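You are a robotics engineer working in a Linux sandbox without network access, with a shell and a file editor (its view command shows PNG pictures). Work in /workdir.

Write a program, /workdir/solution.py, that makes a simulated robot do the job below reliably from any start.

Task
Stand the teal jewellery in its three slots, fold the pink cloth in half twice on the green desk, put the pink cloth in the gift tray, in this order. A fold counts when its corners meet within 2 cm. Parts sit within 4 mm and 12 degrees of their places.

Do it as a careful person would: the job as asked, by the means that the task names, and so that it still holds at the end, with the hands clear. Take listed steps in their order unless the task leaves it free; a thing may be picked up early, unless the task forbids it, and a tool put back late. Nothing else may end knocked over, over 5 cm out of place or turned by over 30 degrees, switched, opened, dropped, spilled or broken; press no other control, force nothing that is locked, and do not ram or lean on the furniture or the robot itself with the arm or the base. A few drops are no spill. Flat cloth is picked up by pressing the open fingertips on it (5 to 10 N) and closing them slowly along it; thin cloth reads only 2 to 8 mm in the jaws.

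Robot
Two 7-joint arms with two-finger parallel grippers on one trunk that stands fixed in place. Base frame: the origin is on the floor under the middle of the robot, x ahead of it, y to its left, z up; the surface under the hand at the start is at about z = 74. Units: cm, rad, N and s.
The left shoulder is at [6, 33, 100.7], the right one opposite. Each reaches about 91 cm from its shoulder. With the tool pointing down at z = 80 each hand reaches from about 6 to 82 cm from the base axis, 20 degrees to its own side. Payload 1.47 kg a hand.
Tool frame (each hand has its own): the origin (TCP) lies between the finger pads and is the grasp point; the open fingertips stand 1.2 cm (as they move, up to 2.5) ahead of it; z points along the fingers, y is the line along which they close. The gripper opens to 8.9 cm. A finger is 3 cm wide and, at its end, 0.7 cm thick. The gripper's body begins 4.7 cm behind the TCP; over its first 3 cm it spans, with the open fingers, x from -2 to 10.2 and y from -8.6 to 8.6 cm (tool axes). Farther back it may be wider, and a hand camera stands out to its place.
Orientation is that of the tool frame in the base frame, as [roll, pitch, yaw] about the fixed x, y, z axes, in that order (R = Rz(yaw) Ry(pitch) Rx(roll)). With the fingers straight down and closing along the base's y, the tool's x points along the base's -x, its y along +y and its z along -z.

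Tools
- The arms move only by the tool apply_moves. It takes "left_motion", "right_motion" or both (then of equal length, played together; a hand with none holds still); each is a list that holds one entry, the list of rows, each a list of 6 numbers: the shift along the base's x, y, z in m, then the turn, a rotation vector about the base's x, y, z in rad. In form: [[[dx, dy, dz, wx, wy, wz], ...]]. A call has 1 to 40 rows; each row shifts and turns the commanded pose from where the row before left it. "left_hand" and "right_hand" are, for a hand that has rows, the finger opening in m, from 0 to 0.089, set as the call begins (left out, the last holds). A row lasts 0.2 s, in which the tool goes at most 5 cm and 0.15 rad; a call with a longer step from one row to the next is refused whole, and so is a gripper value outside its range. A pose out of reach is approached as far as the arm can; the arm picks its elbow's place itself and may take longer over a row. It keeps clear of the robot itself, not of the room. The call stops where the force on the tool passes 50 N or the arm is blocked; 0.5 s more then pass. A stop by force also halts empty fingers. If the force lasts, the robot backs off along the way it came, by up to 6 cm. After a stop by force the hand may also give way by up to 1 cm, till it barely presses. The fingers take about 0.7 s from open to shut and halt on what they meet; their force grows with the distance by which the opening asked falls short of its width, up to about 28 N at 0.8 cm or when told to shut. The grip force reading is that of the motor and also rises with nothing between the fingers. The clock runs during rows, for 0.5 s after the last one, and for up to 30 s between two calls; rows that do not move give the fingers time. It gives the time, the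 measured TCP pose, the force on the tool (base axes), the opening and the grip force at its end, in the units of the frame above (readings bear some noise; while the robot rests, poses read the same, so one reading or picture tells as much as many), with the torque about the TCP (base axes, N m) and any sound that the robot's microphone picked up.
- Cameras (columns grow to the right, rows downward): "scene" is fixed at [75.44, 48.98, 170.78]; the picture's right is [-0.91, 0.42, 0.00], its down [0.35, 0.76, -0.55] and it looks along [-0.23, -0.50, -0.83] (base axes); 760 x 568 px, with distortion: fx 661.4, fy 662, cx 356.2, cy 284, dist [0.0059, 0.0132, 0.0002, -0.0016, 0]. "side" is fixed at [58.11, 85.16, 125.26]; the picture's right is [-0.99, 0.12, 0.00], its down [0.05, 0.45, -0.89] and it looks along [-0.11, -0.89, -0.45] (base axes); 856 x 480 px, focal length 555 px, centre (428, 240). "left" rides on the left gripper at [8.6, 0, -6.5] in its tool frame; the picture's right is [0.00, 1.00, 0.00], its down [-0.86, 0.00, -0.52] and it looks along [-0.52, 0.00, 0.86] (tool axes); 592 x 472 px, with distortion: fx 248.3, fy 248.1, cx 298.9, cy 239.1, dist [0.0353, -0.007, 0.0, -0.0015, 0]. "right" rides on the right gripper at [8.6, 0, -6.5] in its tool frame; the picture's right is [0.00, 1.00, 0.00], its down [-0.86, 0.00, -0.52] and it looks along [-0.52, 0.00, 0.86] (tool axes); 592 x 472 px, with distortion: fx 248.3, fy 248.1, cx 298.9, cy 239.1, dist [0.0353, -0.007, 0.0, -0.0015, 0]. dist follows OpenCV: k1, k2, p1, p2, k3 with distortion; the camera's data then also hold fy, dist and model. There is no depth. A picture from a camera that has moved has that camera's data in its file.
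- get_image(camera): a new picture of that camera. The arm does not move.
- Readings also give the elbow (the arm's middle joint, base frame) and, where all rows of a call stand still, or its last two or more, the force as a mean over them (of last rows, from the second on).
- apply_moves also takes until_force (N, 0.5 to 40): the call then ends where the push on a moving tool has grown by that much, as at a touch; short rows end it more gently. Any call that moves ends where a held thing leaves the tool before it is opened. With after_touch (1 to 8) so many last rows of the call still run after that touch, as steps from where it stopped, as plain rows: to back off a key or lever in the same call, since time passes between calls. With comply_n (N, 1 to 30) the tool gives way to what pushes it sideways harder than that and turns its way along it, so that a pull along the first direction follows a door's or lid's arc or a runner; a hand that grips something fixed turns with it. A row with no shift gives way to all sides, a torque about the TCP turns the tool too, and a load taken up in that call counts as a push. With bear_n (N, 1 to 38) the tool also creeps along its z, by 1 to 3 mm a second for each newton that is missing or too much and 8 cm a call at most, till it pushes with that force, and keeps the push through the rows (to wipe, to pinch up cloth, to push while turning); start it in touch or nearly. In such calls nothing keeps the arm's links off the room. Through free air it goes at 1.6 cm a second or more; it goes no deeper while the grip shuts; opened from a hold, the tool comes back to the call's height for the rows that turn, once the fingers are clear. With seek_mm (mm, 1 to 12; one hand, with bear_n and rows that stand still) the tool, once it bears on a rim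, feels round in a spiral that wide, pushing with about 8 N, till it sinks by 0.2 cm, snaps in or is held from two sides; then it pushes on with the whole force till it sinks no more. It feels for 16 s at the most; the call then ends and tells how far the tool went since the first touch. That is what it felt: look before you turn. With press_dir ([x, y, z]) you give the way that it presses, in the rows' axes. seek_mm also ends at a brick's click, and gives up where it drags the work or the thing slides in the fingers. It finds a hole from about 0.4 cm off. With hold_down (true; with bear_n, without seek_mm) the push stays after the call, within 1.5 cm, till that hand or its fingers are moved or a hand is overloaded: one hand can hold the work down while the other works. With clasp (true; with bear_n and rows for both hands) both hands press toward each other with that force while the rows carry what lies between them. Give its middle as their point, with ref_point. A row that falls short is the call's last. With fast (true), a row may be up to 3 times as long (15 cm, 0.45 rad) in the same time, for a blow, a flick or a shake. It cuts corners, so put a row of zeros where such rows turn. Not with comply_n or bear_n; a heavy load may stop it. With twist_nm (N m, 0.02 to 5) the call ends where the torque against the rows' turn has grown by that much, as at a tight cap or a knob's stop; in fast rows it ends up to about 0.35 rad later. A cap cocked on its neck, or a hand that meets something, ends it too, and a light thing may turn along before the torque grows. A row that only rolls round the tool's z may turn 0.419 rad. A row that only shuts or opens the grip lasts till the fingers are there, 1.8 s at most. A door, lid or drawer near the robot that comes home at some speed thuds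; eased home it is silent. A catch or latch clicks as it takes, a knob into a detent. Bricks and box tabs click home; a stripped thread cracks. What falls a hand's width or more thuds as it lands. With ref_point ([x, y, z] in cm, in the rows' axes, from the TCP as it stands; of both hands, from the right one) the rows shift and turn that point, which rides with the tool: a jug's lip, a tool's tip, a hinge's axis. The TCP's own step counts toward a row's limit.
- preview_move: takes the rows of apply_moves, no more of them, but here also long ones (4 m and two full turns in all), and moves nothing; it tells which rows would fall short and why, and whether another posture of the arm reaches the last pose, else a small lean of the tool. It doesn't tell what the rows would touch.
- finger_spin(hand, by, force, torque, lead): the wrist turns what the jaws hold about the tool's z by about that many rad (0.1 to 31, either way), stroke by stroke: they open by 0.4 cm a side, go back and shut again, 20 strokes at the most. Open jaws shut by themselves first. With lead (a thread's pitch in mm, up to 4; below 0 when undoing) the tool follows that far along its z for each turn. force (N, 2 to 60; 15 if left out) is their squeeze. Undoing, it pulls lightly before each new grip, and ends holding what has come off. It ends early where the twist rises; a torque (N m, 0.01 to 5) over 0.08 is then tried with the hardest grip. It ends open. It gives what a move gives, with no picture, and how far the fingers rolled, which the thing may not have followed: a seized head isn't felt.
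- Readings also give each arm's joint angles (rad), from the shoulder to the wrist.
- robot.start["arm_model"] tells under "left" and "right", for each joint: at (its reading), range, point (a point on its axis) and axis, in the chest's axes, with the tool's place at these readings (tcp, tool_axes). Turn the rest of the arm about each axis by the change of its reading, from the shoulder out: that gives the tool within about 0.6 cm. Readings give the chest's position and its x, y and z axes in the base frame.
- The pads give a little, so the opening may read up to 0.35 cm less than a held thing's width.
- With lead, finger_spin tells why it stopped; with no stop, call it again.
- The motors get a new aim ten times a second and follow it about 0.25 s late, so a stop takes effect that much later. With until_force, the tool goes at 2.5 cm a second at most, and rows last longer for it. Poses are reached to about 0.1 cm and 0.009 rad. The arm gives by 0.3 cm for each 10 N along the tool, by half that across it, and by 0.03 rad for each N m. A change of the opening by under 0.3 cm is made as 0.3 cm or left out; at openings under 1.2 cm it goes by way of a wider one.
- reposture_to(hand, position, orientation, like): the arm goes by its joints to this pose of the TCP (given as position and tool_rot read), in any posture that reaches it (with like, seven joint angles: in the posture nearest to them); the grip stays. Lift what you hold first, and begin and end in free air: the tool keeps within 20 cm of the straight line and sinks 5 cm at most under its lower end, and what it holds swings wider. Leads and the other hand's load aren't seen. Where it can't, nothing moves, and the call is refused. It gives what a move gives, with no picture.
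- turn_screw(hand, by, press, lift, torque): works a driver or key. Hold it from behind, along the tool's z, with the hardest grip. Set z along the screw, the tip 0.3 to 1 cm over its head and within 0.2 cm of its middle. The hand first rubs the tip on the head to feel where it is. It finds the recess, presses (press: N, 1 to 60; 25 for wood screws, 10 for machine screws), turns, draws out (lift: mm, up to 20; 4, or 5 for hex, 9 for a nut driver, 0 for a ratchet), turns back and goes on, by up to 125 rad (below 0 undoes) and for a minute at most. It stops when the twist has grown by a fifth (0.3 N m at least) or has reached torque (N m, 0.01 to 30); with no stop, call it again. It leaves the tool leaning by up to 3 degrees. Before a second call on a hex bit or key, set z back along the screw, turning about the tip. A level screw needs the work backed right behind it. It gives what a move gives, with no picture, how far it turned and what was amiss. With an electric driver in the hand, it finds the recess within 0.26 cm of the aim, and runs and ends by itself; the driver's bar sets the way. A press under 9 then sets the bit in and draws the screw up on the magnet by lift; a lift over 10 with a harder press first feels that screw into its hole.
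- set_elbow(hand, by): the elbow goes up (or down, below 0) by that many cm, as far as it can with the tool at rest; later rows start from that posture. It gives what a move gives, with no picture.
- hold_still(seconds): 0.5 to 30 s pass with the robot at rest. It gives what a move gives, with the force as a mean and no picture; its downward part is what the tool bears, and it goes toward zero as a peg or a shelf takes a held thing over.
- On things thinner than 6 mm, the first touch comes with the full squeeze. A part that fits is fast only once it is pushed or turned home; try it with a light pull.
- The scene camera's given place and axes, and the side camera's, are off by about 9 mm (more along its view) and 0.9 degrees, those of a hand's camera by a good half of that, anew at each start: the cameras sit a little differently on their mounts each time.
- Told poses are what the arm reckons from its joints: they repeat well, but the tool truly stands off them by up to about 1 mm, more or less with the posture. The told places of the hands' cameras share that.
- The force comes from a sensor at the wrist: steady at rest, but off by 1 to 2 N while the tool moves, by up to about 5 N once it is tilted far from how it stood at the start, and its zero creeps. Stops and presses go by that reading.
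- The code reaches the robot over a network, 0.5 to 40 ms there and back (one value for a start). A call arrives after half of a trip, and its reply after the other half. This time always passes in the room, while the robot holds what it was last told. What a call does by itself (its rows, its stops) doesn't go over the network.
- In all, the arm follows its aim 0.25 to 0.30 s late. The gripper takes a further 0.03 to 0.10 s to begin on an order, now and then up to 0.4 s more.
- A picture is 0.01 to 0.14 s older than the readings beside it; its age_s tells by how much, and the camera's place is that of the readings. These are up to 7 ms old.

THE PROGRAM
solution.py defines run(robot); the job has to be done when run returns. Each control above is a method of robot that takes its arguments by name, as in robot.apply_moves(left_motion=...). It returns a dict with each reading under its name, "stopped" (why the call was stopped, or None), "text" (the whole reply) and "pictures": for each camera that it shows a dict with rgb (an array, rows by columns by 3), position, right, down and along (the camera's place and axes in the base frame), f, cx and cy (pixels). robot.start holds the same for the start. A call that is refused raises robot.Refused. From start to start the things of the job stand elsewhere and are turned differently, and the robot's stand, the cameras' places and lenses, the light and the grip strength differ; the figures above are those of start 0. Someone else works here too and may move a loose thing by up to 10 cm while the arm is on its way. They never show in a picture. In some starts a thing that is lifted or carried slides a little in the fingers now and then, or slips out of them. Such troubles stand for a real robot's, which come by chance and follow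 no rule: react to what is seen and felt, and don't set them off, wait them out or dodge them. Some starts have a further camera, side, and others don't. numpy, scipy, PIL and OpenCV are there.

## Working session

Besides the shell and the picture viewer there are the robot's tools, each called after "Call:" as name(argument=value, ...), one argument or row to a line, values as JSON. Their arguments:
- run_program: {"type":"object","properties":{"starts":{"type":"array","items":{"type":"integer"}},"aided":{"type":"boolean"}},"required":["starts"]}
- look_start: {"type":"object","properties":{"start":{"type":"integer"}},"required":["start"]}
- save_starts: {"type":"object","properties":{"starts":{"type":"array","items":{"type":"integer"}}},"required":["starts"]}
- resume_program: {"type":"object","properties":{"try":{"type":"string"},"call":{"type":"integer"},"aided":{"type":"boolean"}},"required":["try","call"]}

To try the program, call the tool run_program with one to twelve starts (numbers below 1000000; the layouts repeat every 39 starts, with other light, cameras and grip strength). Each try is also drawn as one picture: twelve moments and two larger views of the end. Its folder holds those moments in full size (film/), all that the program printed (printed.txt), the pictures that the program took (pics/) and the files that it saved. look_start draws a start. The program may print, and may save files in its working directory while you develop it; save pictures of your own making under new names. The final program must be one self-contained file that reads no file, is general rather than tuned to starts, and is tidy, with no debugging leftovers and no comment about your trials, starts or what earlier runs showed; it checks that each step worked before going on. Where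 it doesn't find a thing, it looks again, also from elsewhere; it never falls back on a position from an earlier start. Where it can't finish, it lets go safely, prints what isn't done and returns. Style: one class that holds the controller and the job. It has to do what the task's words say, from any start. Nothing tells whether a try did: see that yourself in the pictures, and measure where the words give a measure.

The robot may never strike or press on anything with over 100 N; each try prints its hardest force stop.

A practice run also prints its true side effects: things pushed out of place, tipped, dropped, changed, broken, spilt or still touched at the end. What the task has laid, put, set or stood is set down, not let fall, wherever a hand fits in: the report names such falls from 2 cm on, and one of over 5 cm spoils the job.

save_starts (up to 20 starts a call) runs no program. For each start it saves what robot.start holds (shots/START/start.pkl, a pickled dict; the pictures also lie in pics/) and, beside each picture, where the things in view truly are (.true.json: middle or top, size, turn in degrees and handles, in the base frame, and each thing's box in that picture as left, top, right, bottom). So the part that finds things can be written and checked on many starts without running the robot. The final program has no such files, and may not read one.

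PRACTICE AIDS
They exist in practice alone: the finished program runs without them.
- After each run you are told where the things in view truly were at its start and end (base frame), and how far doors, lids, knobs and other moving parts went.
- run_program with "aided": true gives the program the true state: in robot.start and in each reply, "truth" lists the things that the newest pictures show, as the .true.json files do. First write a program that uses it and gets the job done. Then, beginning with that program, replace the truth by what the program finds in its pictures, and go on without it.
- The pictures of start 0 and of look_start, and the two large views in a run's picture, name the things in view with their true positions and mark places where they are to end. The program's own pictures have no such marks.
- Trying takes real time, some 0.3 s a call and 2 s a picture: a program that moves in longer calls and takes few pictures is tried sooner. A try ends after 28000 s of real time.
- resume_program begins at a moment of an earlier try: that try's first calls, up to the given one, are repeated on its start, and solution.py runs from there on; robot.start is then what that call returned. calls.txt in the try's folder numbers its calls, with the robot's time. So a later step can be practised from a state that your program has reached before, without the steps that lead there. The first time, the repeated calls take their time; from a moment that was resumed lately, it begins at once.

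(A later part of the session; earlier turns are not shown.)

View /workdir/view/a.png

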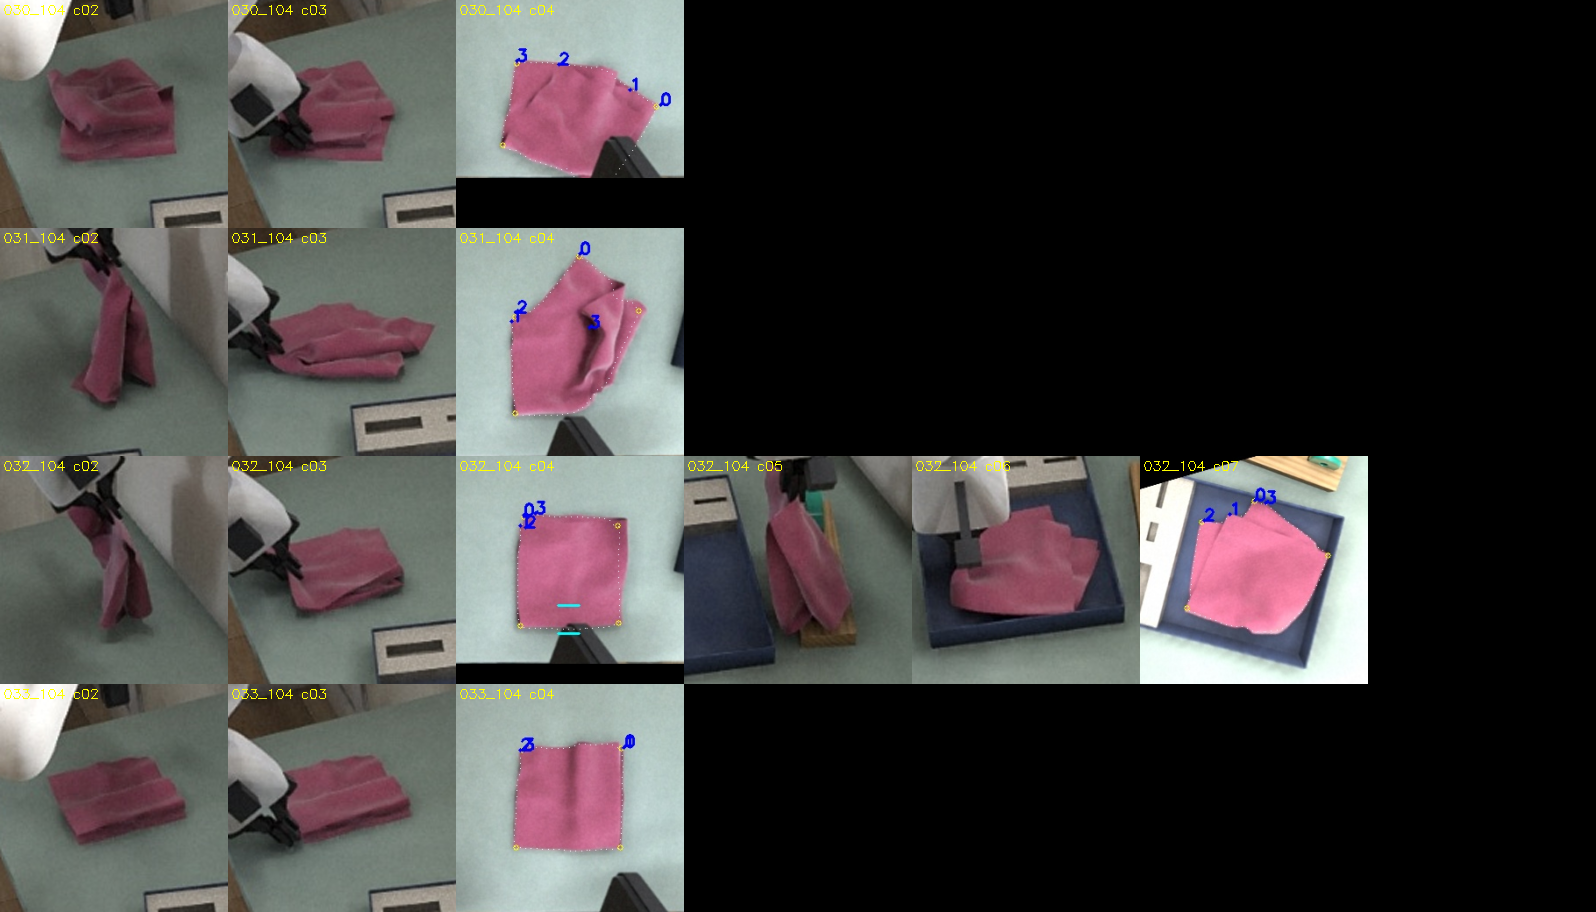

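```bash
cd /workdir; ls; ls dev; wc -l dev/part_*.py; cat dev/part_head.py dev/part_motion.py
```

```text
dev
pics
runs
shots
solution.py
start0
view
__pycache__
arms.pkl
ba022.pkl
build.py
colstat.py
crop.py
jaws.py
job.py
kin.py
lib.py
m.py
montage.py
off.py
part_cloth.py
part_debug.py
part_head.py
part_jewel.py
part_motion.py
part_tail.py
part_vision.py
reach.py
rows.py
t10.py
t2.py
t3.py
t4.py
t5.py
t6.py
t7.py
t8.py
t9.py
t_ba.py
t_geo.py
t_match.py
t_plan.py
top.py
tops.py
truth.py
variants.json
vis.py
x1.py
x2.py
x3.py
x4.py
  321 dev/part_cloth.py
   78 dev/part_debug.py
  169 dev/part_head.py
  421 dev/part_jewel.py
  141 dev/part_motion.py
   16 dev/part_tail.py
  242 dev/part_vision.py
 1388 total
"""Stand the jewellery in its slots, fold the cloth twice and lay it in the gift tray.

Lengths are in cm and angles in rad, in the base frame unless said otherwise.
The pose of a thing on the desk is (x, y, yaw).
"""
from itertools import combinations, product

import cv2
import numpy as np
from scipy.ndimage import gaussian_filter1d, minimum_filter1d
from scipy.optimize import least_squares
from scipy.spatial.transform import Rotation

UP = np.array([0.0, 0.0, 1.0])

# The robot.
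SIDE = {"left": 1, "right": -1}
SHOULDER = {"left": np.array([6, 33, 100.7]), "right": np.array([6, -33, 100.7])}
HOME = {"left": np.array([34, 40, 104.0]), "right": np.array([34, -38, 104.0])}
OPEN = 8.9
TIP = 2.5  # from the TCP to the tips of nearly shut fingers
FINGER = 1.5  # half of a finger's width
HAND_HULL = np.array(
    [(11.3, y, z) for y in (-2, 2) for z in (-10.3, -6.3)]
    + [(-5.5, y, z) for y in (-3, 3) for z in (-13, -8)]
    + [(5.3 * np.cos(a), 5.3 * np.sin(a), z) for a in np.arange(8) * np.pi / 4 for z in (-10, -14, -18, -22)]
)
KNUCKLES = np.array([(x, y, z) for x in (-2, 2) for y in (-1, 1) for z in (-3.5, -7.7)])
MOUNT_SPREAD = np.array([0.35, 0.35, 0.7, 0.006, 0.006, 0.006])

# The things, each in its own frame but with heights above the floor.
DESK_Z, REST_Z, INSERT_Z, RIM_Z = 74.0, 76.0, 76.42, 76.8
DESK_HALF, REST_HALF, TRAY_HALF = (25.0, 44.7), (10.5, 3.0), (10.3, 14.0)
SLOT_Y = 9.95
COMPARTMENT = (0, -3.7, 74.4)  # the middle of the tray's free floor
CLOTH = 29.0  # the side of the square cloth
PIECES = {
    "pendant": dict(radius=2.0, width=0.7, stand=(7.4, 0, 76.7), slot=7.38, slot_half=(1.98, 0.41)),
    "ring": dict(radius=1.3, width=1.0, stand=(2.1, 0, 76.5), slot=2.08, slot_half=(1.29, 0.56)),
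    "bangle": dict(radius=3.8, width=2.0, stand=(-5.3, 0, 78.2), slot=-5.52, slot_half=(3.35, 1.06)),
}

# Where the fingertips can take hold of a thing: its thickness there, then points with the tool's facing.
HOLDS = {
    "rest": (6.0, [((0, 0, 74.4), 0), ((0, 0, 74.4), np.pi)]),
    "tray": (0.4, [((x, y, 75.0), facing + flip) for flip in (0, np.pi)
                   for x, y, facing in ((10.1, -4, np.pi / 2), (-10.1, -4, np.pi / 2), (0, -13.8, 0))]),
}

# Outlines: centre, half size, height of a side seen from without and from within, colour step inward.
REDDER, BLUER, DARKER = np.array([1, -1, 0]), np.array([0, -1, 1]), -np.ones(3) / 3
OUTLINES = {
    "desk": [((0, 0), DESK_HALF, None, DESK_Z, -REDDER)],
    "rest": [((0, 0), REST_HALF, DESK_Z + 0.1, REST_Z, REDDER)],
    "tray": [((0, 0), TRAY_HALF, DESK_Z + 0.15, RIM_Z, BLUER)]
    + [((p["slot"], SLOT_Y), p["slot_half"], INSERT_Z, INSERT_Z, DARKER) for p in PIECES.values()],
}

# Looks from above: the height of the plane, then patches of centre, half size and colour.
GREEN = (150, 155, 136)
LOOKS = {
    "rest": (75.5, [((0, 0), (12.5, 5), GREEN), ((0, 0), REST_HALF, (185, 148, 100))]),
    "tray": (INSERT_Z, [((0, 0), (12, 15.7), GREEN), ((0, 0), TRAY_HALF, (78, 85, 105)),
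                        ((0, SLOT_Y), (9.9, 3.7), (205, 192, 170))]
             + [((p["slot"], SLOT_Y), p["slot_half"], (120, 110, 98)) for p in PIECES.values()]),
}


def unit(angle):
    return np.array([np.cos(angle), np.sin(angle), 0.0])


def heading(vector):
    return np.arctan2(vector[1], vector[0])


def wrap(angle):
    return (angle + np.pi) % (2 * np.pi) - np.pi


def turn(rotvec):
    return Rotation.from_rotvec(rotvec).as_matrix()


def at(point, z):
    return np.array([point[0], point[1], z], float)


def place(pose, points):
    """From a thing's frame to the base frame."""
    return np.asarray(points, float) @ turn(UP * pose[2]).T + at(pose, 0)


def unplace(pose, points):
    """From the base frame to a thing's frame."""
    return (np.asarray(points, float) - at(pose, 0)) @ turn(UP * pose[2])


def nearest_facing(axis, facing):
    """The facing next to the given one at which the fingers close along the axis."""
    return facing + wrap(2 * (heading(axis) + np.pi / 2 - facing)) / 2


def gap_to_box(pose, half, points):
    """Level distance from points to the rectangle of that pose and half size."""
    return np.linalg.norm(np.maximum(np.abs(unplace(pose, points)[..., :2]) - half, 0), axis=-1)


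def tool(facing, tilt=0.0, toward=None):
    """Tool axes with the camera on the side `facing` and the fingers swung by `tilt` in the direction `toward`."""
    swing = np.cross(unit(facing if toward is None else toward), UP) * tilt
    return turn(swing) @ turn(UP * facing) @ np.diag([1.0, -1, -1])


def tip_at(opening):
    """From the TCP to the fingertips, which swing back as they open."""
    return np.sqrt(5.5 ** 2 - (opening / 2 - 0.85) ** 2) - 3


def hull(opening):
    """The outermost points of a hand, in the tool frame."""
    return np.r_[HAND_HULL, KNUCKLES * [1, 6.5 + opening / 4, 1]]


def tips_on(point, axes):
    """The tool pose that has the lowest edge of the shut fingertips at a point."""
    return point - axes @ [np.clip(-7.5 * axes[2, 0], -FINGER, FINGER), 0, TIP], axes


def swing_and_facing(axes):
    swing = np.cross(-UP, axes[:, 2])
    size = np.linalg.norm(swing) + 1e-12
    swing *= np.arctan2(size, -axes[2, 2]) / size
    return swing, heading(turn(-swing) @ axes[:, 0])


def bearing(hand, point):
    return heading(point[:2] - SHOULDER[hand][:2])


def spare_reach(hand, position, axes):
    """How much farther the arm could stretch or draw in."""
    to_shoulder = SHOULDER[hand] - (position - 24.7 * axes[:, 2])
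    along = to_shoulder @ axes[:, 2]
    stretch = np.hypot(np.linalg.norm(to_shoulder - along * axes[:, 2]) - 7.6, along)
    return min(64.8 - stretch, np.linalg.norm(to_shoulder) - 26)


def shades(rgb):
    """Redness, blueness and brightness, of which the first two hardly change with the light."""
    red, green, blue = np.moveaxis(np.log(np.asarray(rgb, np.float32) + 5), -1, 0)
    return np.stack([red - green, blue - green, green / 4], -1)


def grow(mask, pixels):
    disc = cv2.getStructuringElement(cv2.MORPH_ELLIPSE, (2 * abs(pixels) + 1,) * 2)
    return (cv2.dilate if pixels > 0 else cv2.erode)(mask.astype(np.uint8), disc) > 0


class Job:
    def __init__(self, robot):
        self.robot = robot
        self.now = dict(robot.start)
        self.mount = {hand: np.zeros(6) for hand in SIDE}
        self.pose = {}
        self.origin = {}
        self.seated = []
        self.todo = ["stand the jewellery in its slots", "fold the cloth twice", "put the cloth in the tray"]

    # ---------------------------------------------------------------- motion

    def call(self, control, **arguments):
        reply = getattr(self.robot, control)(**arguments)
        self.now.update(reply)
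        return reply

    def position(self, hand):
        return np.array(self.now[hand + "_position"], float)

    def axes(self, hand):
        return Rotation.from_euler("xyz", self.now[hand + "_tool_rot"]).as_matrix()

    def opening(self, hand):
        return self.now[hand + "_gripper_width"]

    def force(self, hand):
        return np.array(self.now[hand + "_ft_force"], float)

    def spare_room(self, position, axes, opening):
        """How far the hand stays from the wall behind the desk and from the sill that stands out of it."""
        if "desk" not in self.pose:
            return np.full(np.shape(position)[:-1], np.inf)
        points = position[..., None, :] + hull(opening) @ np.swapaxes(axes, -1, -2)
        wall = self.pose["desk"][0] + DESK_HALF[0] - np.interp(points[..., 2], [89, 93], [0.3, 6.2])
        return (wall - points[..., 0]).min(-1)

    def spare(self, hand, position, axes, opening=OPEN, rise=0.0):
        """The least that the arm's reach and the room leave over, at a pose and on the way up from it."""
        if abs(wrap(swing_and_facing(axes)[1] - bearing(hand, position))) > 2.6:
            return -np.inf
        return min(min(spare_reach(hand, p, axes), self.spare_room(p, axes, opening))
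                   for p in (position, position + rise * UP))

    def waypoints(self, hand, path):
        """A path as rows of position, swing and facing, turning so that the wrist stays within its range."""
        position, (swing, facing) = self.position(hand), swing_and_facing(self.axes(hand))
        wound = bearing(hand, position) + SIDE[hand] * self.now[hand + "_joint angles"][6]
        keys = [np.r_[position, swing, wound + wrap(facing - wound)]]
        for position, axes in path:
            if axes is None:
                keys.append(np.r_[position, keys[-1][3:]])
            else:
                swing, facing = swing_and_facing(axes)
                straight = bearing(hand, position)
                keys.append(np.r_[position, swing, straight + wrap(facing - straight)])
        return np.array(keys)

    def rows(self, paths, step, width):
        """Rows of equal number for the hands, bent away from the wall where they would come too near it."""
        keys = {hand: self.waypoints(hand, path) for hand, path in paths.items()}
        rows = {hand: [] for hand in paths}
        for leg in range(len(next(iter(paths.values())))):
            count = max(max(np.linalg.norm(k[leg + 1, :3] - k[leg, :3]) / step,
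                            np.linalg.norm(k[leg + 1, 3:] - k[leg, 3:]) / 0.13) for k in keys.values())
            count = max(int(np.ceil(count)), 1)
            while True:
                steps = {}
                for hand, k in keys.items():
                    line = np.linspace(k[leg], k[leg + 1], count + 1)
                    turns = Rotation.from_rotvec(line[:, 3:6]) * Rotation.from_rotvec(line[:, 6:] * UP)
                    first = 1 if leg == 0 else 0
                    spare = self.spare_room(line[:, :3], turns.as_matrix() * [1, -1, -1], max(self.opening(hand), width))
                    line[first:, 0] += np.minimum(spare[first:] - 0.7, 0)
                    steps[hand] = np.c_[np.diff(line[:, :3], axis=0) / 100, (turns[1:] * turns[:-1].inv()).as_rotvec()]
                if all(np.linalg.norm(s.reshape(-1, 2, 3), axis=2).max(0) @ [0, 1] < 0.148
                       and np.linalg.norm(s[:, :3], axis=1).max() < 0.049 for s in steps.values()) or count > 200:
                    break
                count += 1
            for hand in rows:
                rows[hand] += steps[hand].tolist()
        return rows

    def move(self, paths, step=4.5, width=None, **options):
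        """Move hands along paths of (position, axes or None); true if nothing stopped them."""
        rows = self.rows(paths, step, width or 0)
        for first in range(0, len(next(iter(rows.values()))), 40):
            arguments = dict(options)
            for hand in rows:
                arguments[hand + "_motion"] = [rows[hand][first:first + 40]]
                if width is not None:
                    arguments[hand + "_hand"] = width / 100
            if self.call("apply_moves", **arguments)["stopped"]:
                return False
        return True

    def go(self, hand, *path, **options):
        return self.move({hand: path}, **options)

    def shift(self, hand, by, **options):
        return self.go(hand, (self.position(hand) + by, None), **options)

    def grip(self, hands, width, rows=3, **options):
        for hand in hands:
            options[hand + "_motion"] = [[[0.0] * 6] * rows]
            if width is not None:
                options[hand + "_hand"] = width / 100
        self.call("apply_moves", **options)

    def arrived(self, hand, position, within=0.5):
        return np.linalg.norm(self.position(hand) - position) < within

    def travel(self, goals, height=None, **options):
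        """Bring hands to (position, axes) by way of a safe height, or of the higher end."""
        paths = {}
        for hand, (position, axes) in goals.items():
            here = self.position(hand)
            floor = max(here[2], position[2]) if height is None else height
            paths[hand] = [(at(here, max(here[2], min(floor, 90))), None),
                           (at(position, max(position[2], min(floor, 90))), axes), (position, axes)]
        self.move(paths, **options)
        return all(self.arrived(hand, goal[0]) for hand, goal in goals.items())

    def unwind(self, hand, position, axes):
        """Go by the joints to a pose in free air, in the posture with the elbow up and no twist in the arm."""
        straight, side = bearing(hand, position), SIDE[hand]
        like = [-side * straight, 0, 0, 2, 0, 1, side * wrap(swing_and_facing(axes)[1] - straight)]
        try:
            self.call("reposture_to", hand=hand, position=position.tolist(), like=like,
                      orientation=Rotation.from_matrix(axes).as_euler("xyz").tolist())
        except self.robot.Refused:
            self.go(hand, (position, axes))

    def twisted(self, hand):
        joints = self.now[hand + "_joint angles"]
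        return abs(joints[2]) > 0.8 or abs(joints[4]) > 1.5 or joints[5] < 0

    def go_home(self, *hands):
        if hands:
            self.travel({hand: (HOME[hand], tool(0)) for hand in hands})
        for hand in hands:
            if self.twisted(hand) or not self.arrived(hand, HOME[hand]):
                self.unwind(hand, HOME[hand], tool(0))

    def viewpoint(self, hand, target, facing, distance):
        """A pose whose fingers point at the target from that distance, as upright as reach and room allow."""
        toward = bearing(hand, target)
        options = [tool(facing, tilt, toward) for tilt in np.radians(np.arange(0, 51, 5))]
        axes = max(options, key=lambda a: min(self.spare(hand, target - distance * a[:, 2], a), 2.5))
        return target - distance * axes[:, 2], axes
```

```bash
cd /workdir; cat dev/part_cloth.py
```

```text
    # -------------------------------------------------------- seeing the cloth

    def bench(self):
        """The middle of the front edge of the desk's free part."""
        desk = self.pose["desk"]
        taken = max(place(self.pose[name], np.array([(-x, y, 0), (x, y, 0), (x, -y, 0), (-x, -y, 0)]))[:, 1].max()
                    for name, (x, y) in (("tray", TRAY_HALF), ("rest", REST_HALF)))
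        return np.array([desk[0] - DESK_HALF[0], min(max(taken + 22, 0), desk[1] + DESK_HALF[1] - 17), DESK_Z])

    def cloth_outline(self, views, z=DESK_Z + 0.2):
        """The outline of the cloth as all the views show it, as evenly spaced points going anticlockwise, or None."""
        desk, cell = self.pose["desk"], 0.125
        low, high = desk[:2] - DESK_HALF - 4, desk[:2] + DESK_HALF + 4
        pink, other = False, False
        for view in views:
            _, here, free = self.from_above(view, low, high, cell, z, "pink", "free")
            pink, other = pink | here & free, other | ~here & free
        contours = cv2.findContours(grow(grow(pink & ~other, 3), -3).astype(np.uint8), cv2.RETR_EXTERNAL,
                                    cv2.CHAIN_APPROX_NONE)[0]
        contour = max(contours, key=cv2.contourArea, default=None)
        if contour is None or cv2.contourArea(contour) * cell ** 2 < 30:
            return None
        points = gaussian_filter1d(low + contour[:, 0, ::-1] * cell, 1.5, axis=0, mode="wrap")
        way = np.r_[0, np.cumsum(np.linalg.norm(np.diff(points, axis=0), axis=1))]
        even = np.arange(0, way[-1], 0.2)
        return np.c_[np.interp(even, way, points[:, 0]), np.interp(even, way, points[:, 1]), np.full(len(even), z)]

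    def look_at_cloth(self):
        bench = self.bench()
        for aside in (14, 24):
            goals = {hand: (bench + [10, aside * SIDE[hand], 30], tool(0, np.radians(32))) for hand in SIDE}
            self.travel(goals, width=OPEN)
            for hand in SIDE:
                if self.twisted(hand):
                    self.unwind(hand, *goals[hand])
            outline = self.cloth_outline([self.picture(hand) for hand in SIDE])
            if outline is not None:
                return outline
        raise RuntimeError("the cloth was not found")

    @staticmethod
    def area(outline):
        return cv2.contourArea(np.float32(outline[:, :2]))

    @staticmethod
    def tips(outline):
        """The points at which an outline juts out, each with its angle and the direction inward."""
        before, after = np.roll(outline, 14, 0) - outline, np.roll(outline, -14, 0) - outline
        angles = (heading(before.T) - heading(after.T)) % (2 * np.pi)
        sharpest = angles == minimum_filter1d(angles, 21, mode="wrap")
        return [dict(point=outline[i], angle=angles[i], inward=unit(heading(after[i]) + angles[i] / 2))
                for i in np.flatnonzero(sharpest & (angles < 2.4))]

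    @staticmethod
    def quadrangle(outline):
        """The corners at which the four sides of an outline would meet, anticlockwise from the near left one."""
        corners = np.c_[cv2.boxPoints(cv2.minAreaRect(np.float32(outline[:, :2]))), np.full(4, DESK_Z)]
        corners = corners[np.argsort((heading((corners - corners.mean(0)).T) - np.pi / 2) % (2 * np.pi))]
        for _ in range(2):
            lines = []
            for start, end in zip(corners, np.roll(corners, -1, 0)):
                along, inward, _ = unplace((*start[:2], heading(end - start)), outline).T
                length = np.linalg.norm(end - start)
                side = (abs(along - length / 2) < 0.4 * length) & (inward < np.ptp(inward) / 4)
                points = outline[side] if side.sum() > 5 else np.array([start, end])
                dx, dy, x, y = cv2.fitLine(np.float32(points[:, :2]), cv2.DIST_L12, 0, 0.01, 0.01).ravel()
                lines.append(np.cross([x, y, 1], [x + dx, y + dy, 1]))
            meetings = np.cross(np.roll(lines, 1, 0), lines)
            corners[:, :2] = meetings[:, :2] / meetings[:, 2:]
        return corners

    # -------------------------------------------------------- holding the cloth

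    def leaning(self, hand, point, facing, toward=None, wish=0, most=70):
        """The tool pose that brings the shut fingertips to a point, tilted as nearly as wished, and what it spares."""
        tilts = sorted(range(0, most + 1, 5), key=lambda tilt: abs(tilt - wish))
        poses = (tips_on(point, tool(facing, tilt, toward)) for tilt in np.radians(tilts))
        return max(((pose, min(self.spare(hand, *pose, 4), 2)) for pose in poses), key=lambda option: option[1])

    def plan_pinch(self, hand, point, facing):
        """A tool pose that pinches a point, facing as nearly as it can as wished, or None."""
        for aside in np.radians([0, 20, -20, 40, -40, 60, -60]):
            pose, spare = self.leaning(hand, at(point, DESK_Z), facing + aside, most=35)
            if spare > 1:
                return pose
        return None

    def fingertips(self, hand):
        return self.position(hand) + TIP * self.axes(hand)[:, 2]

    def holding(self, hands=SIDE):
        return [hand for hand in hands if 0.06 < self.opening(hand) < 1.8]

    def press(self, poses, push):
        """Lower the fingertips onto the cloth and bear on it; the options that keep the push up."""
        self.move({hand: [(p + 1.2 * UP, axes)] for hand, (p, axes) in poses.items()}, step=2.5)
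        self.move({hand: [(p + 0.2 * UP, axes)] for hand, (p, axes) in poses.items()}, step=0.5, until_force=3)
        pressing = dict(bear_n=push, press_dir=[0, 0, -1])
        self.grip(poses, None, **pressing)
        return pressing

    def pinch(self, poses, opening, push, shut=0):
        """Press the open fingertips on the cloth, shut them along it and lift a little; the hands that hold it."""
        if not self.travel({hand: (p + 6 * UP, axes) for hand, (p, axes) in poses.items()}, width=opening):
            return []
        self.grip(poses, shut, rows=1, **self.press(poses, push))
        self.move({hand: [(p + 2.5 * UP, axes)] for hand, (p, axes) in poses.items()}, step=0.8)
        return self.holding(poses)

    def let_go(self, hands, away):
        """Open the fingers and draw them off the cloth."""
        self.grip(hands, 2.5)
        self.move({hand: [(self.position(hand) + away + 0.3 * UP, None), (self.position(hand) + 1.2 * away + 9 * UP, None)]
                   for hand in hands}, step=2)

    def smooth_out(self, poses):
        """Set pinched cloth down and open the fingers along it, which draws the pinched ridge flat."""
        self.grip(poses, 5, rows=2, **self.press(poses, 4))
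        self.move({hand: [(self.position(hand) + 7 * UP, None)] for hand in poses}, step=2.5)

    def carry(self, path, grips, **options):
        """Move the hands' middle through points, each hand at its (offset, facing); true if they keep the cloth."""
        self.move({hand: [self.leaning(hand, point + offset, facing, bearing(hand, point + offset))[0] for point in path]
                   for hand, (offset, facing) in grips.items()}, **options)
        return self.holding(grips) == list(grips)

    # ------------------------------------------------------ spreading the cloth

    def plan_pair(self, first, second):
        """Tool poses by which the two hands pinch two tips of the outline, or None."""
        for left, right in sorted([(first, second), (second, first)], key=lambda p: p[1]["point"][1] - p[0]["point"][1]):
            line = unit(heading(left["point"] - right["point"]))
            facing = wrap(heading(line) - np.pi / 2)
            poses = {hand: self.plan_pinch(hand, tip["point"] + 2.7 * tip["inward"] - SIDE[hand] * 1.1 * line, facing)
                     for hand, tip in (("left", left), ("right", right))}
            if abs(facing) < 1.8 and None not in poses.values():
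                hulls = [(p + hull(4.4) @ axes.T) @ line for p, axes in poses.values()]
                if hulls[0].min() - hulls[1].max() > 1.5:
                    return poses
        return None

    def choose_pair(self, outline, held):
        """The tool poses for the two tips that are most likely the ends of one hem."""
        options = []
        for first, second in combinations(self.tips(outline), 2):
            length = np.linalg.norm(first["point"] - second["point"])
            line = np.linspace(first["point"], second["point"], 20)
            on_outline = np.mean(np.linalg.norm(line[:, None] - outline, axis=2).min(1) < 1)
            score = on_outline - abs(length - CLOTH) / 6
            score -= sum(abs(tip["angle"] - 1.65) for tip in (first, second)) / 1.5
            if len(held) == 2 and all(min(np.linalg.norm(tip["point"] - p) for p in held) < 6 for tip in (first, second)):
                score -= 2
            options.append((score, first, second))
        for score, *pair in sorted(options, key=lambda option: -option[0]):
            poses = self.plan_pair(*pair)
            if poses:
                self.note("pair", score, *(np.r_[tip["point"][:2], tip["angle"]] for tip in pair))
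                return poses
        return None

    def choose_tip(self, outline):
        """The tool pose for the tip that juts out farthest."""
        middle = outline.mean(0)
        for tip in sorted(self.tips(outline), key=lambda tip: 4 * tip["angle"] - np.linalg.norm(tip["point"] - middle)):
            point = tip["point"] + 3.3 * tip["inward"]
            for hand in sorted(SIDE, key=lambda hand: np.linalg.norm(point - SHOULDER[hand])):
                pose = self.plan_pinch(hand, point, bearing(hand, point))
                if pose:
                    return {hand: pose}
        raise RuntimeError("the cloth is out of reach")

    def lay_out(self, grips, start, end, drop):
        """Let the cloth hang over `start` and draw it down along the desk to `end`; true if the hands keep it."""
        while True:
            poses = {hand: self.plan_pinch(hand, end + offset, facing) for hand, (offset, facing) in grips.items()}
            if None not in poses.values():
                break
            end = end - unit(0)
        path = [start + (end - start) * way + height * UP for way, height in ((0.25, drop - 6), (0.85, 2.5))]
        if self.carry([start + drop * UP], grips, step=2.5):
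            self.peek()
            if self.carry(path, grips, step=2):
                self.smooth_out(poses)
                return True
        return False

    def spread_by_one(self, hand):
        """Let the cloth hang from one hand and lay it out across the free part of the desk."""
        bench, other = self.bench(), "left" if hand == "right" else "right"
        self.grip([other], 4, rows=1)
        self.travel({other: (HOME[other] + [0, 8 * SIDE[other], 0], tool(0))})
        start = at((min(bench[0] + 37, 78), bench[1] + 10 * SIDE[hand]), DESK_Z)
        end = at((max(bench[0] + 4, 33), bench[1] - 10 * SIDE[hand]), DESK_Z)
        grips = {hand: (0 * UP, swing_and_facing(self.axes(hand))[1])}
        if self.carry([at(self.fingertips(hand), DESK_Z + 25)], grips, step=3):
            self.lay_out(grips, start, end, 39)

    def spread_by_two(self, middle):
        """Lift the cloth in both hands, pull it taut between them and lay it out; true if they keep it."""
        left, right = (self.fingertips(hand) for hand in SIDE)
        turned = heading(left - right) - np.pi / 2
        facings = {hand: swing_and_facing(self.axes(hand))[1] - turned for hand in SIDE}

        def grips(span):
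            return {hand: (SIDE[hand] * span / 2 * unit(np.pi / 2), facings[hand]) for hand in SIDE}

        bench, span = self.bench(), np.linalg.norm(left - right)
        start, end = (at((x, bench[1]), DESK_Z) for x in (max(bench[0] + 3, 33), min(bench[0] + 39, 83)))
        if (middle - left) @ unit(turned) > 0:
            start, end = end, start + unit(0)
        self.move({hand: [(self.position(hand) + 8 * UP, None)] for hand in SIDE}, step=3)
        high = at((np.clip(start[0], bench[0] + 10, bench[0] + 25), bench[1]), DESK_Z + 31)
        if len(self.holding()) < 2 or not self.carry([high], grips(span - 1.5), step=3):
            return False
        self.move({hand: [(self.position(hand) + grips(38 - span)[hand][0], None)] for hand in SIDE},
                  step=0.25, until_force=2.5)
        span = (self.fingertips("left") - self.fingertips("right"))[1] - 1.0
        self.note("span", span, self.force("left"), self.force("right"))
        return len(self.holding()) == 2 and self.lay_out(grips(span), start, end, 29)

    def spread_once(self, outline, held):
        """Take the cloth by its likeliest corners and lay it out anew; where the hands let go of it."""
        poses = self.choose_pair(outline, held) or self.choose_tip(outline)
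        self.go_home(*(hand for hand in SIDE if hand not in poses))
        hands = self.pinch(poses, 4.4, 7)
        for hand in poses:
            if hand not in hands:
                position, axes = poses[hand]
                hands += self.pinch({hand: (position + 0.8 * unit(heading(outline.mean(0) - position)), axes)}, 5, 12)
        if len(self.holding(poses)) == 2:
            self.spread_by_two(outline.mean(0))
        if len(self.holding(poses)) == 1:
            self.spread_by_one(*self.holding(poses))
        return [at(self.fingertips(hand), DESK_Z) for hand in poses]

    # -------------------------------------------------------- folding the cloth

    fp = dict(w=4, f=7, tilt=30, drop=13.3, inset=2.3, run=30, w2=4, f2=14, along=0.5, low=1.2, open=2.5, step=2, shut=0.6, w3=4, f3=14, shut3=0.6, inset3=1.2, tilt3=0)

    def plan_crease(self, hand, point, facings):
        """The most upright tool pose that pinches a point with one of these facings, and what it spares."""
        poses = [tips_on(at(point, DESK_Z), tool(facing, tilt, facing + back))
                 for tilt in np.radians(range(0, 31, 5)) for back in (0, np.pi) for facing in facings]
        return max(((pose, min(self.spare(hand, *pose, 4), 2)) for pose in poses), key=lambda option: option[1])

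    def lay_doubled(self, grips, start, end):
        """Let the doubled cloth hang over `start`, draw it along the desk to `end` and let go; true if all went well."""
        P = self.fp
        way, run = unit(heading(end - start)), np.linalg.norm(end - start)
        path = [start + gone * way + height * UP for gone, height in
                ((0, P["drop"] + 2), (0.35 * run, P["drop"] - 1.5), (0.55 * run, P["drop"] - 5), (run - 4, 2), (run, P["low"]))]
        paths = {hand: [self.leaning(hand, point + offset, facing, heading(-way), wish=P["tilt"])[0] for point in path]
                 for hand, (offset, facing) in grips.items()}
        self.move({hand: [(at(self.position(hand), path[0][0][2]), None), path[0]] for hand, path in paths.items()}, step=2.5)
        self.call("hold_still", seconds=0.5)
        self.peek()
        if self.holding(grips) == list(grips):
            self.move({hand: path[1:] for hand, path in paths.items()}, step=P["step"])
        kept = self.holding(grips) == list(grips)
        self.peek()
        self.grip(grips, P["open"])
        self.move({hand: [(self.position(hand) + 4 * way, None), (self.position(hand) + 5 * way + 9 * UP, None)]
                   for hand in grips}, step=2)
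        return kept

    def first_fold(self, corners):
        """Lift the cloth by the middles of its left and right hems, so that it hangs doubled, and lay it down so."""
        P = self.fp
        left, right = (corners[0] + corners[3]) / 2, (corners[1] + corners[2]) / 2
        line = unit(heading(left - right))
        poses = {hand: self.plan_crease(hand, point - SIDE[hand] * P["inset"] * line, [heading(SIDE[hand] * line)])[0]
                 for hand, point in (("left", left), ("right", right))}
        if len(self.pinch(poses, P["w"], P["f"])) < 2:
            return False
        span = np.linalg.norm(self.fingertips("left") - self.fingertips("right"))
        grips = {hand: (SIDE[hand] * span / 2 * unit(np.pi / 2), SIDE[hand] * np.pi / 2) for hand in SIDE}
        bench = self.bench()
        end = at((max(bench[0] + 5, 38), bench[1]), DESK_Z)
        return self.lay_doubled(grips, at((min(end[0] + P["run"], bench[0] + 38, 78), bench[1]), DESK_Z), end)

    def second_fold(self, corners):
        """Lift the strip by its middle, so that it hangs doubled again, and lay it down so."""
        P = self.fp
        near, far = (corners[0] + corners[1]) / 2, (corners[2] + corners[3]) / 2
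        point = near + (far - near) * P["along"]
        plans = {hand: self.plan_crease(hand, point, [heading(far - near)]) for hand in ("right", "left")}
        hand = min(plans, key=lambda hand: plans[hand][0][1][2, 2] - plans[hand][1])
        self.go_home("left" if hand == "right" else "right")
        if not self.pinch({hand: plans[hand][0]}, P["w2"], P["f2"], P["shut"]):
            return False
        bench = self.bench()
        end = at((max(bench[0] + 5, 38), bench[1] - 7), DESK_Z)
        return self.lay_doubled({hand: (0 * UP, -SIDE[hand] * np.pi / 2)},
                                at((min(end[0] + P["run"], bench[0] + 38, 78), end[1]), DESK_Z), end)

    def put_in_tray(self, corners):
        """Lift the folded cloth by its last crease and draw it over the tray's side into the compartment."""
        P = self.fp
        near, far = (corners[0] + corners[1]) / 2, (corners[2] + corners[3]) / 2
        body, tray = heading(far - near), self.pose["tray"]
        middle, plans = place(tray, COMPARTMENT), []
        for facing, way in product((body - np.pi / 2, body + np.pi / 2), (tray[2], tray[2] + np.pi)):
            start = self.plan_crease("right", near + P["inset3"] * unit(body), [facing])
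            points = [middle + gone * unit(way) + height * UP for gone, height in
                      ((-14, 17.5), (-14, 13.8), (-8, 12.6), (-3, 8.6), (2, 3.6), (5.5, 1.2))]
            path = [self.leaning("right", point, facing + way + np.pi - body, bearing("right", point), P["tilt3"]) for point in points]
            poses, spares = zip(start, *path)
            plans.append((min(spares) - poses[-1][1][2, 2] - np.cos(way) / 10, poses, unit(way)))
        _, poses, way = max(plans, key=lambda plan: plan[0])
        self.go_home("left")
        if not self.pinch({"right": poses[0]}, P["w3"], P["f3"], P["shut3"]):
            return False
        self.go("right", (self.position("right") + 5 * unit(body) + 6 * UP, None),
                (at(self.position("right") + 7 * unit(body), DESK_Z + 27), None),
                (at(poses[1][0], DESK_Z + 27), poses[1][1]), *poses[1:3], step=2.5)
        self.peek()
        self.go("right", *poses[3:], step=1.5)
        self.peek()
        self.grip(["right"], 2)
        self.go("right", (self.position("right") + 1.5 * way, None), (self.position("right") + 1.5 * way + 9 * UP, None), step=1.5)
```

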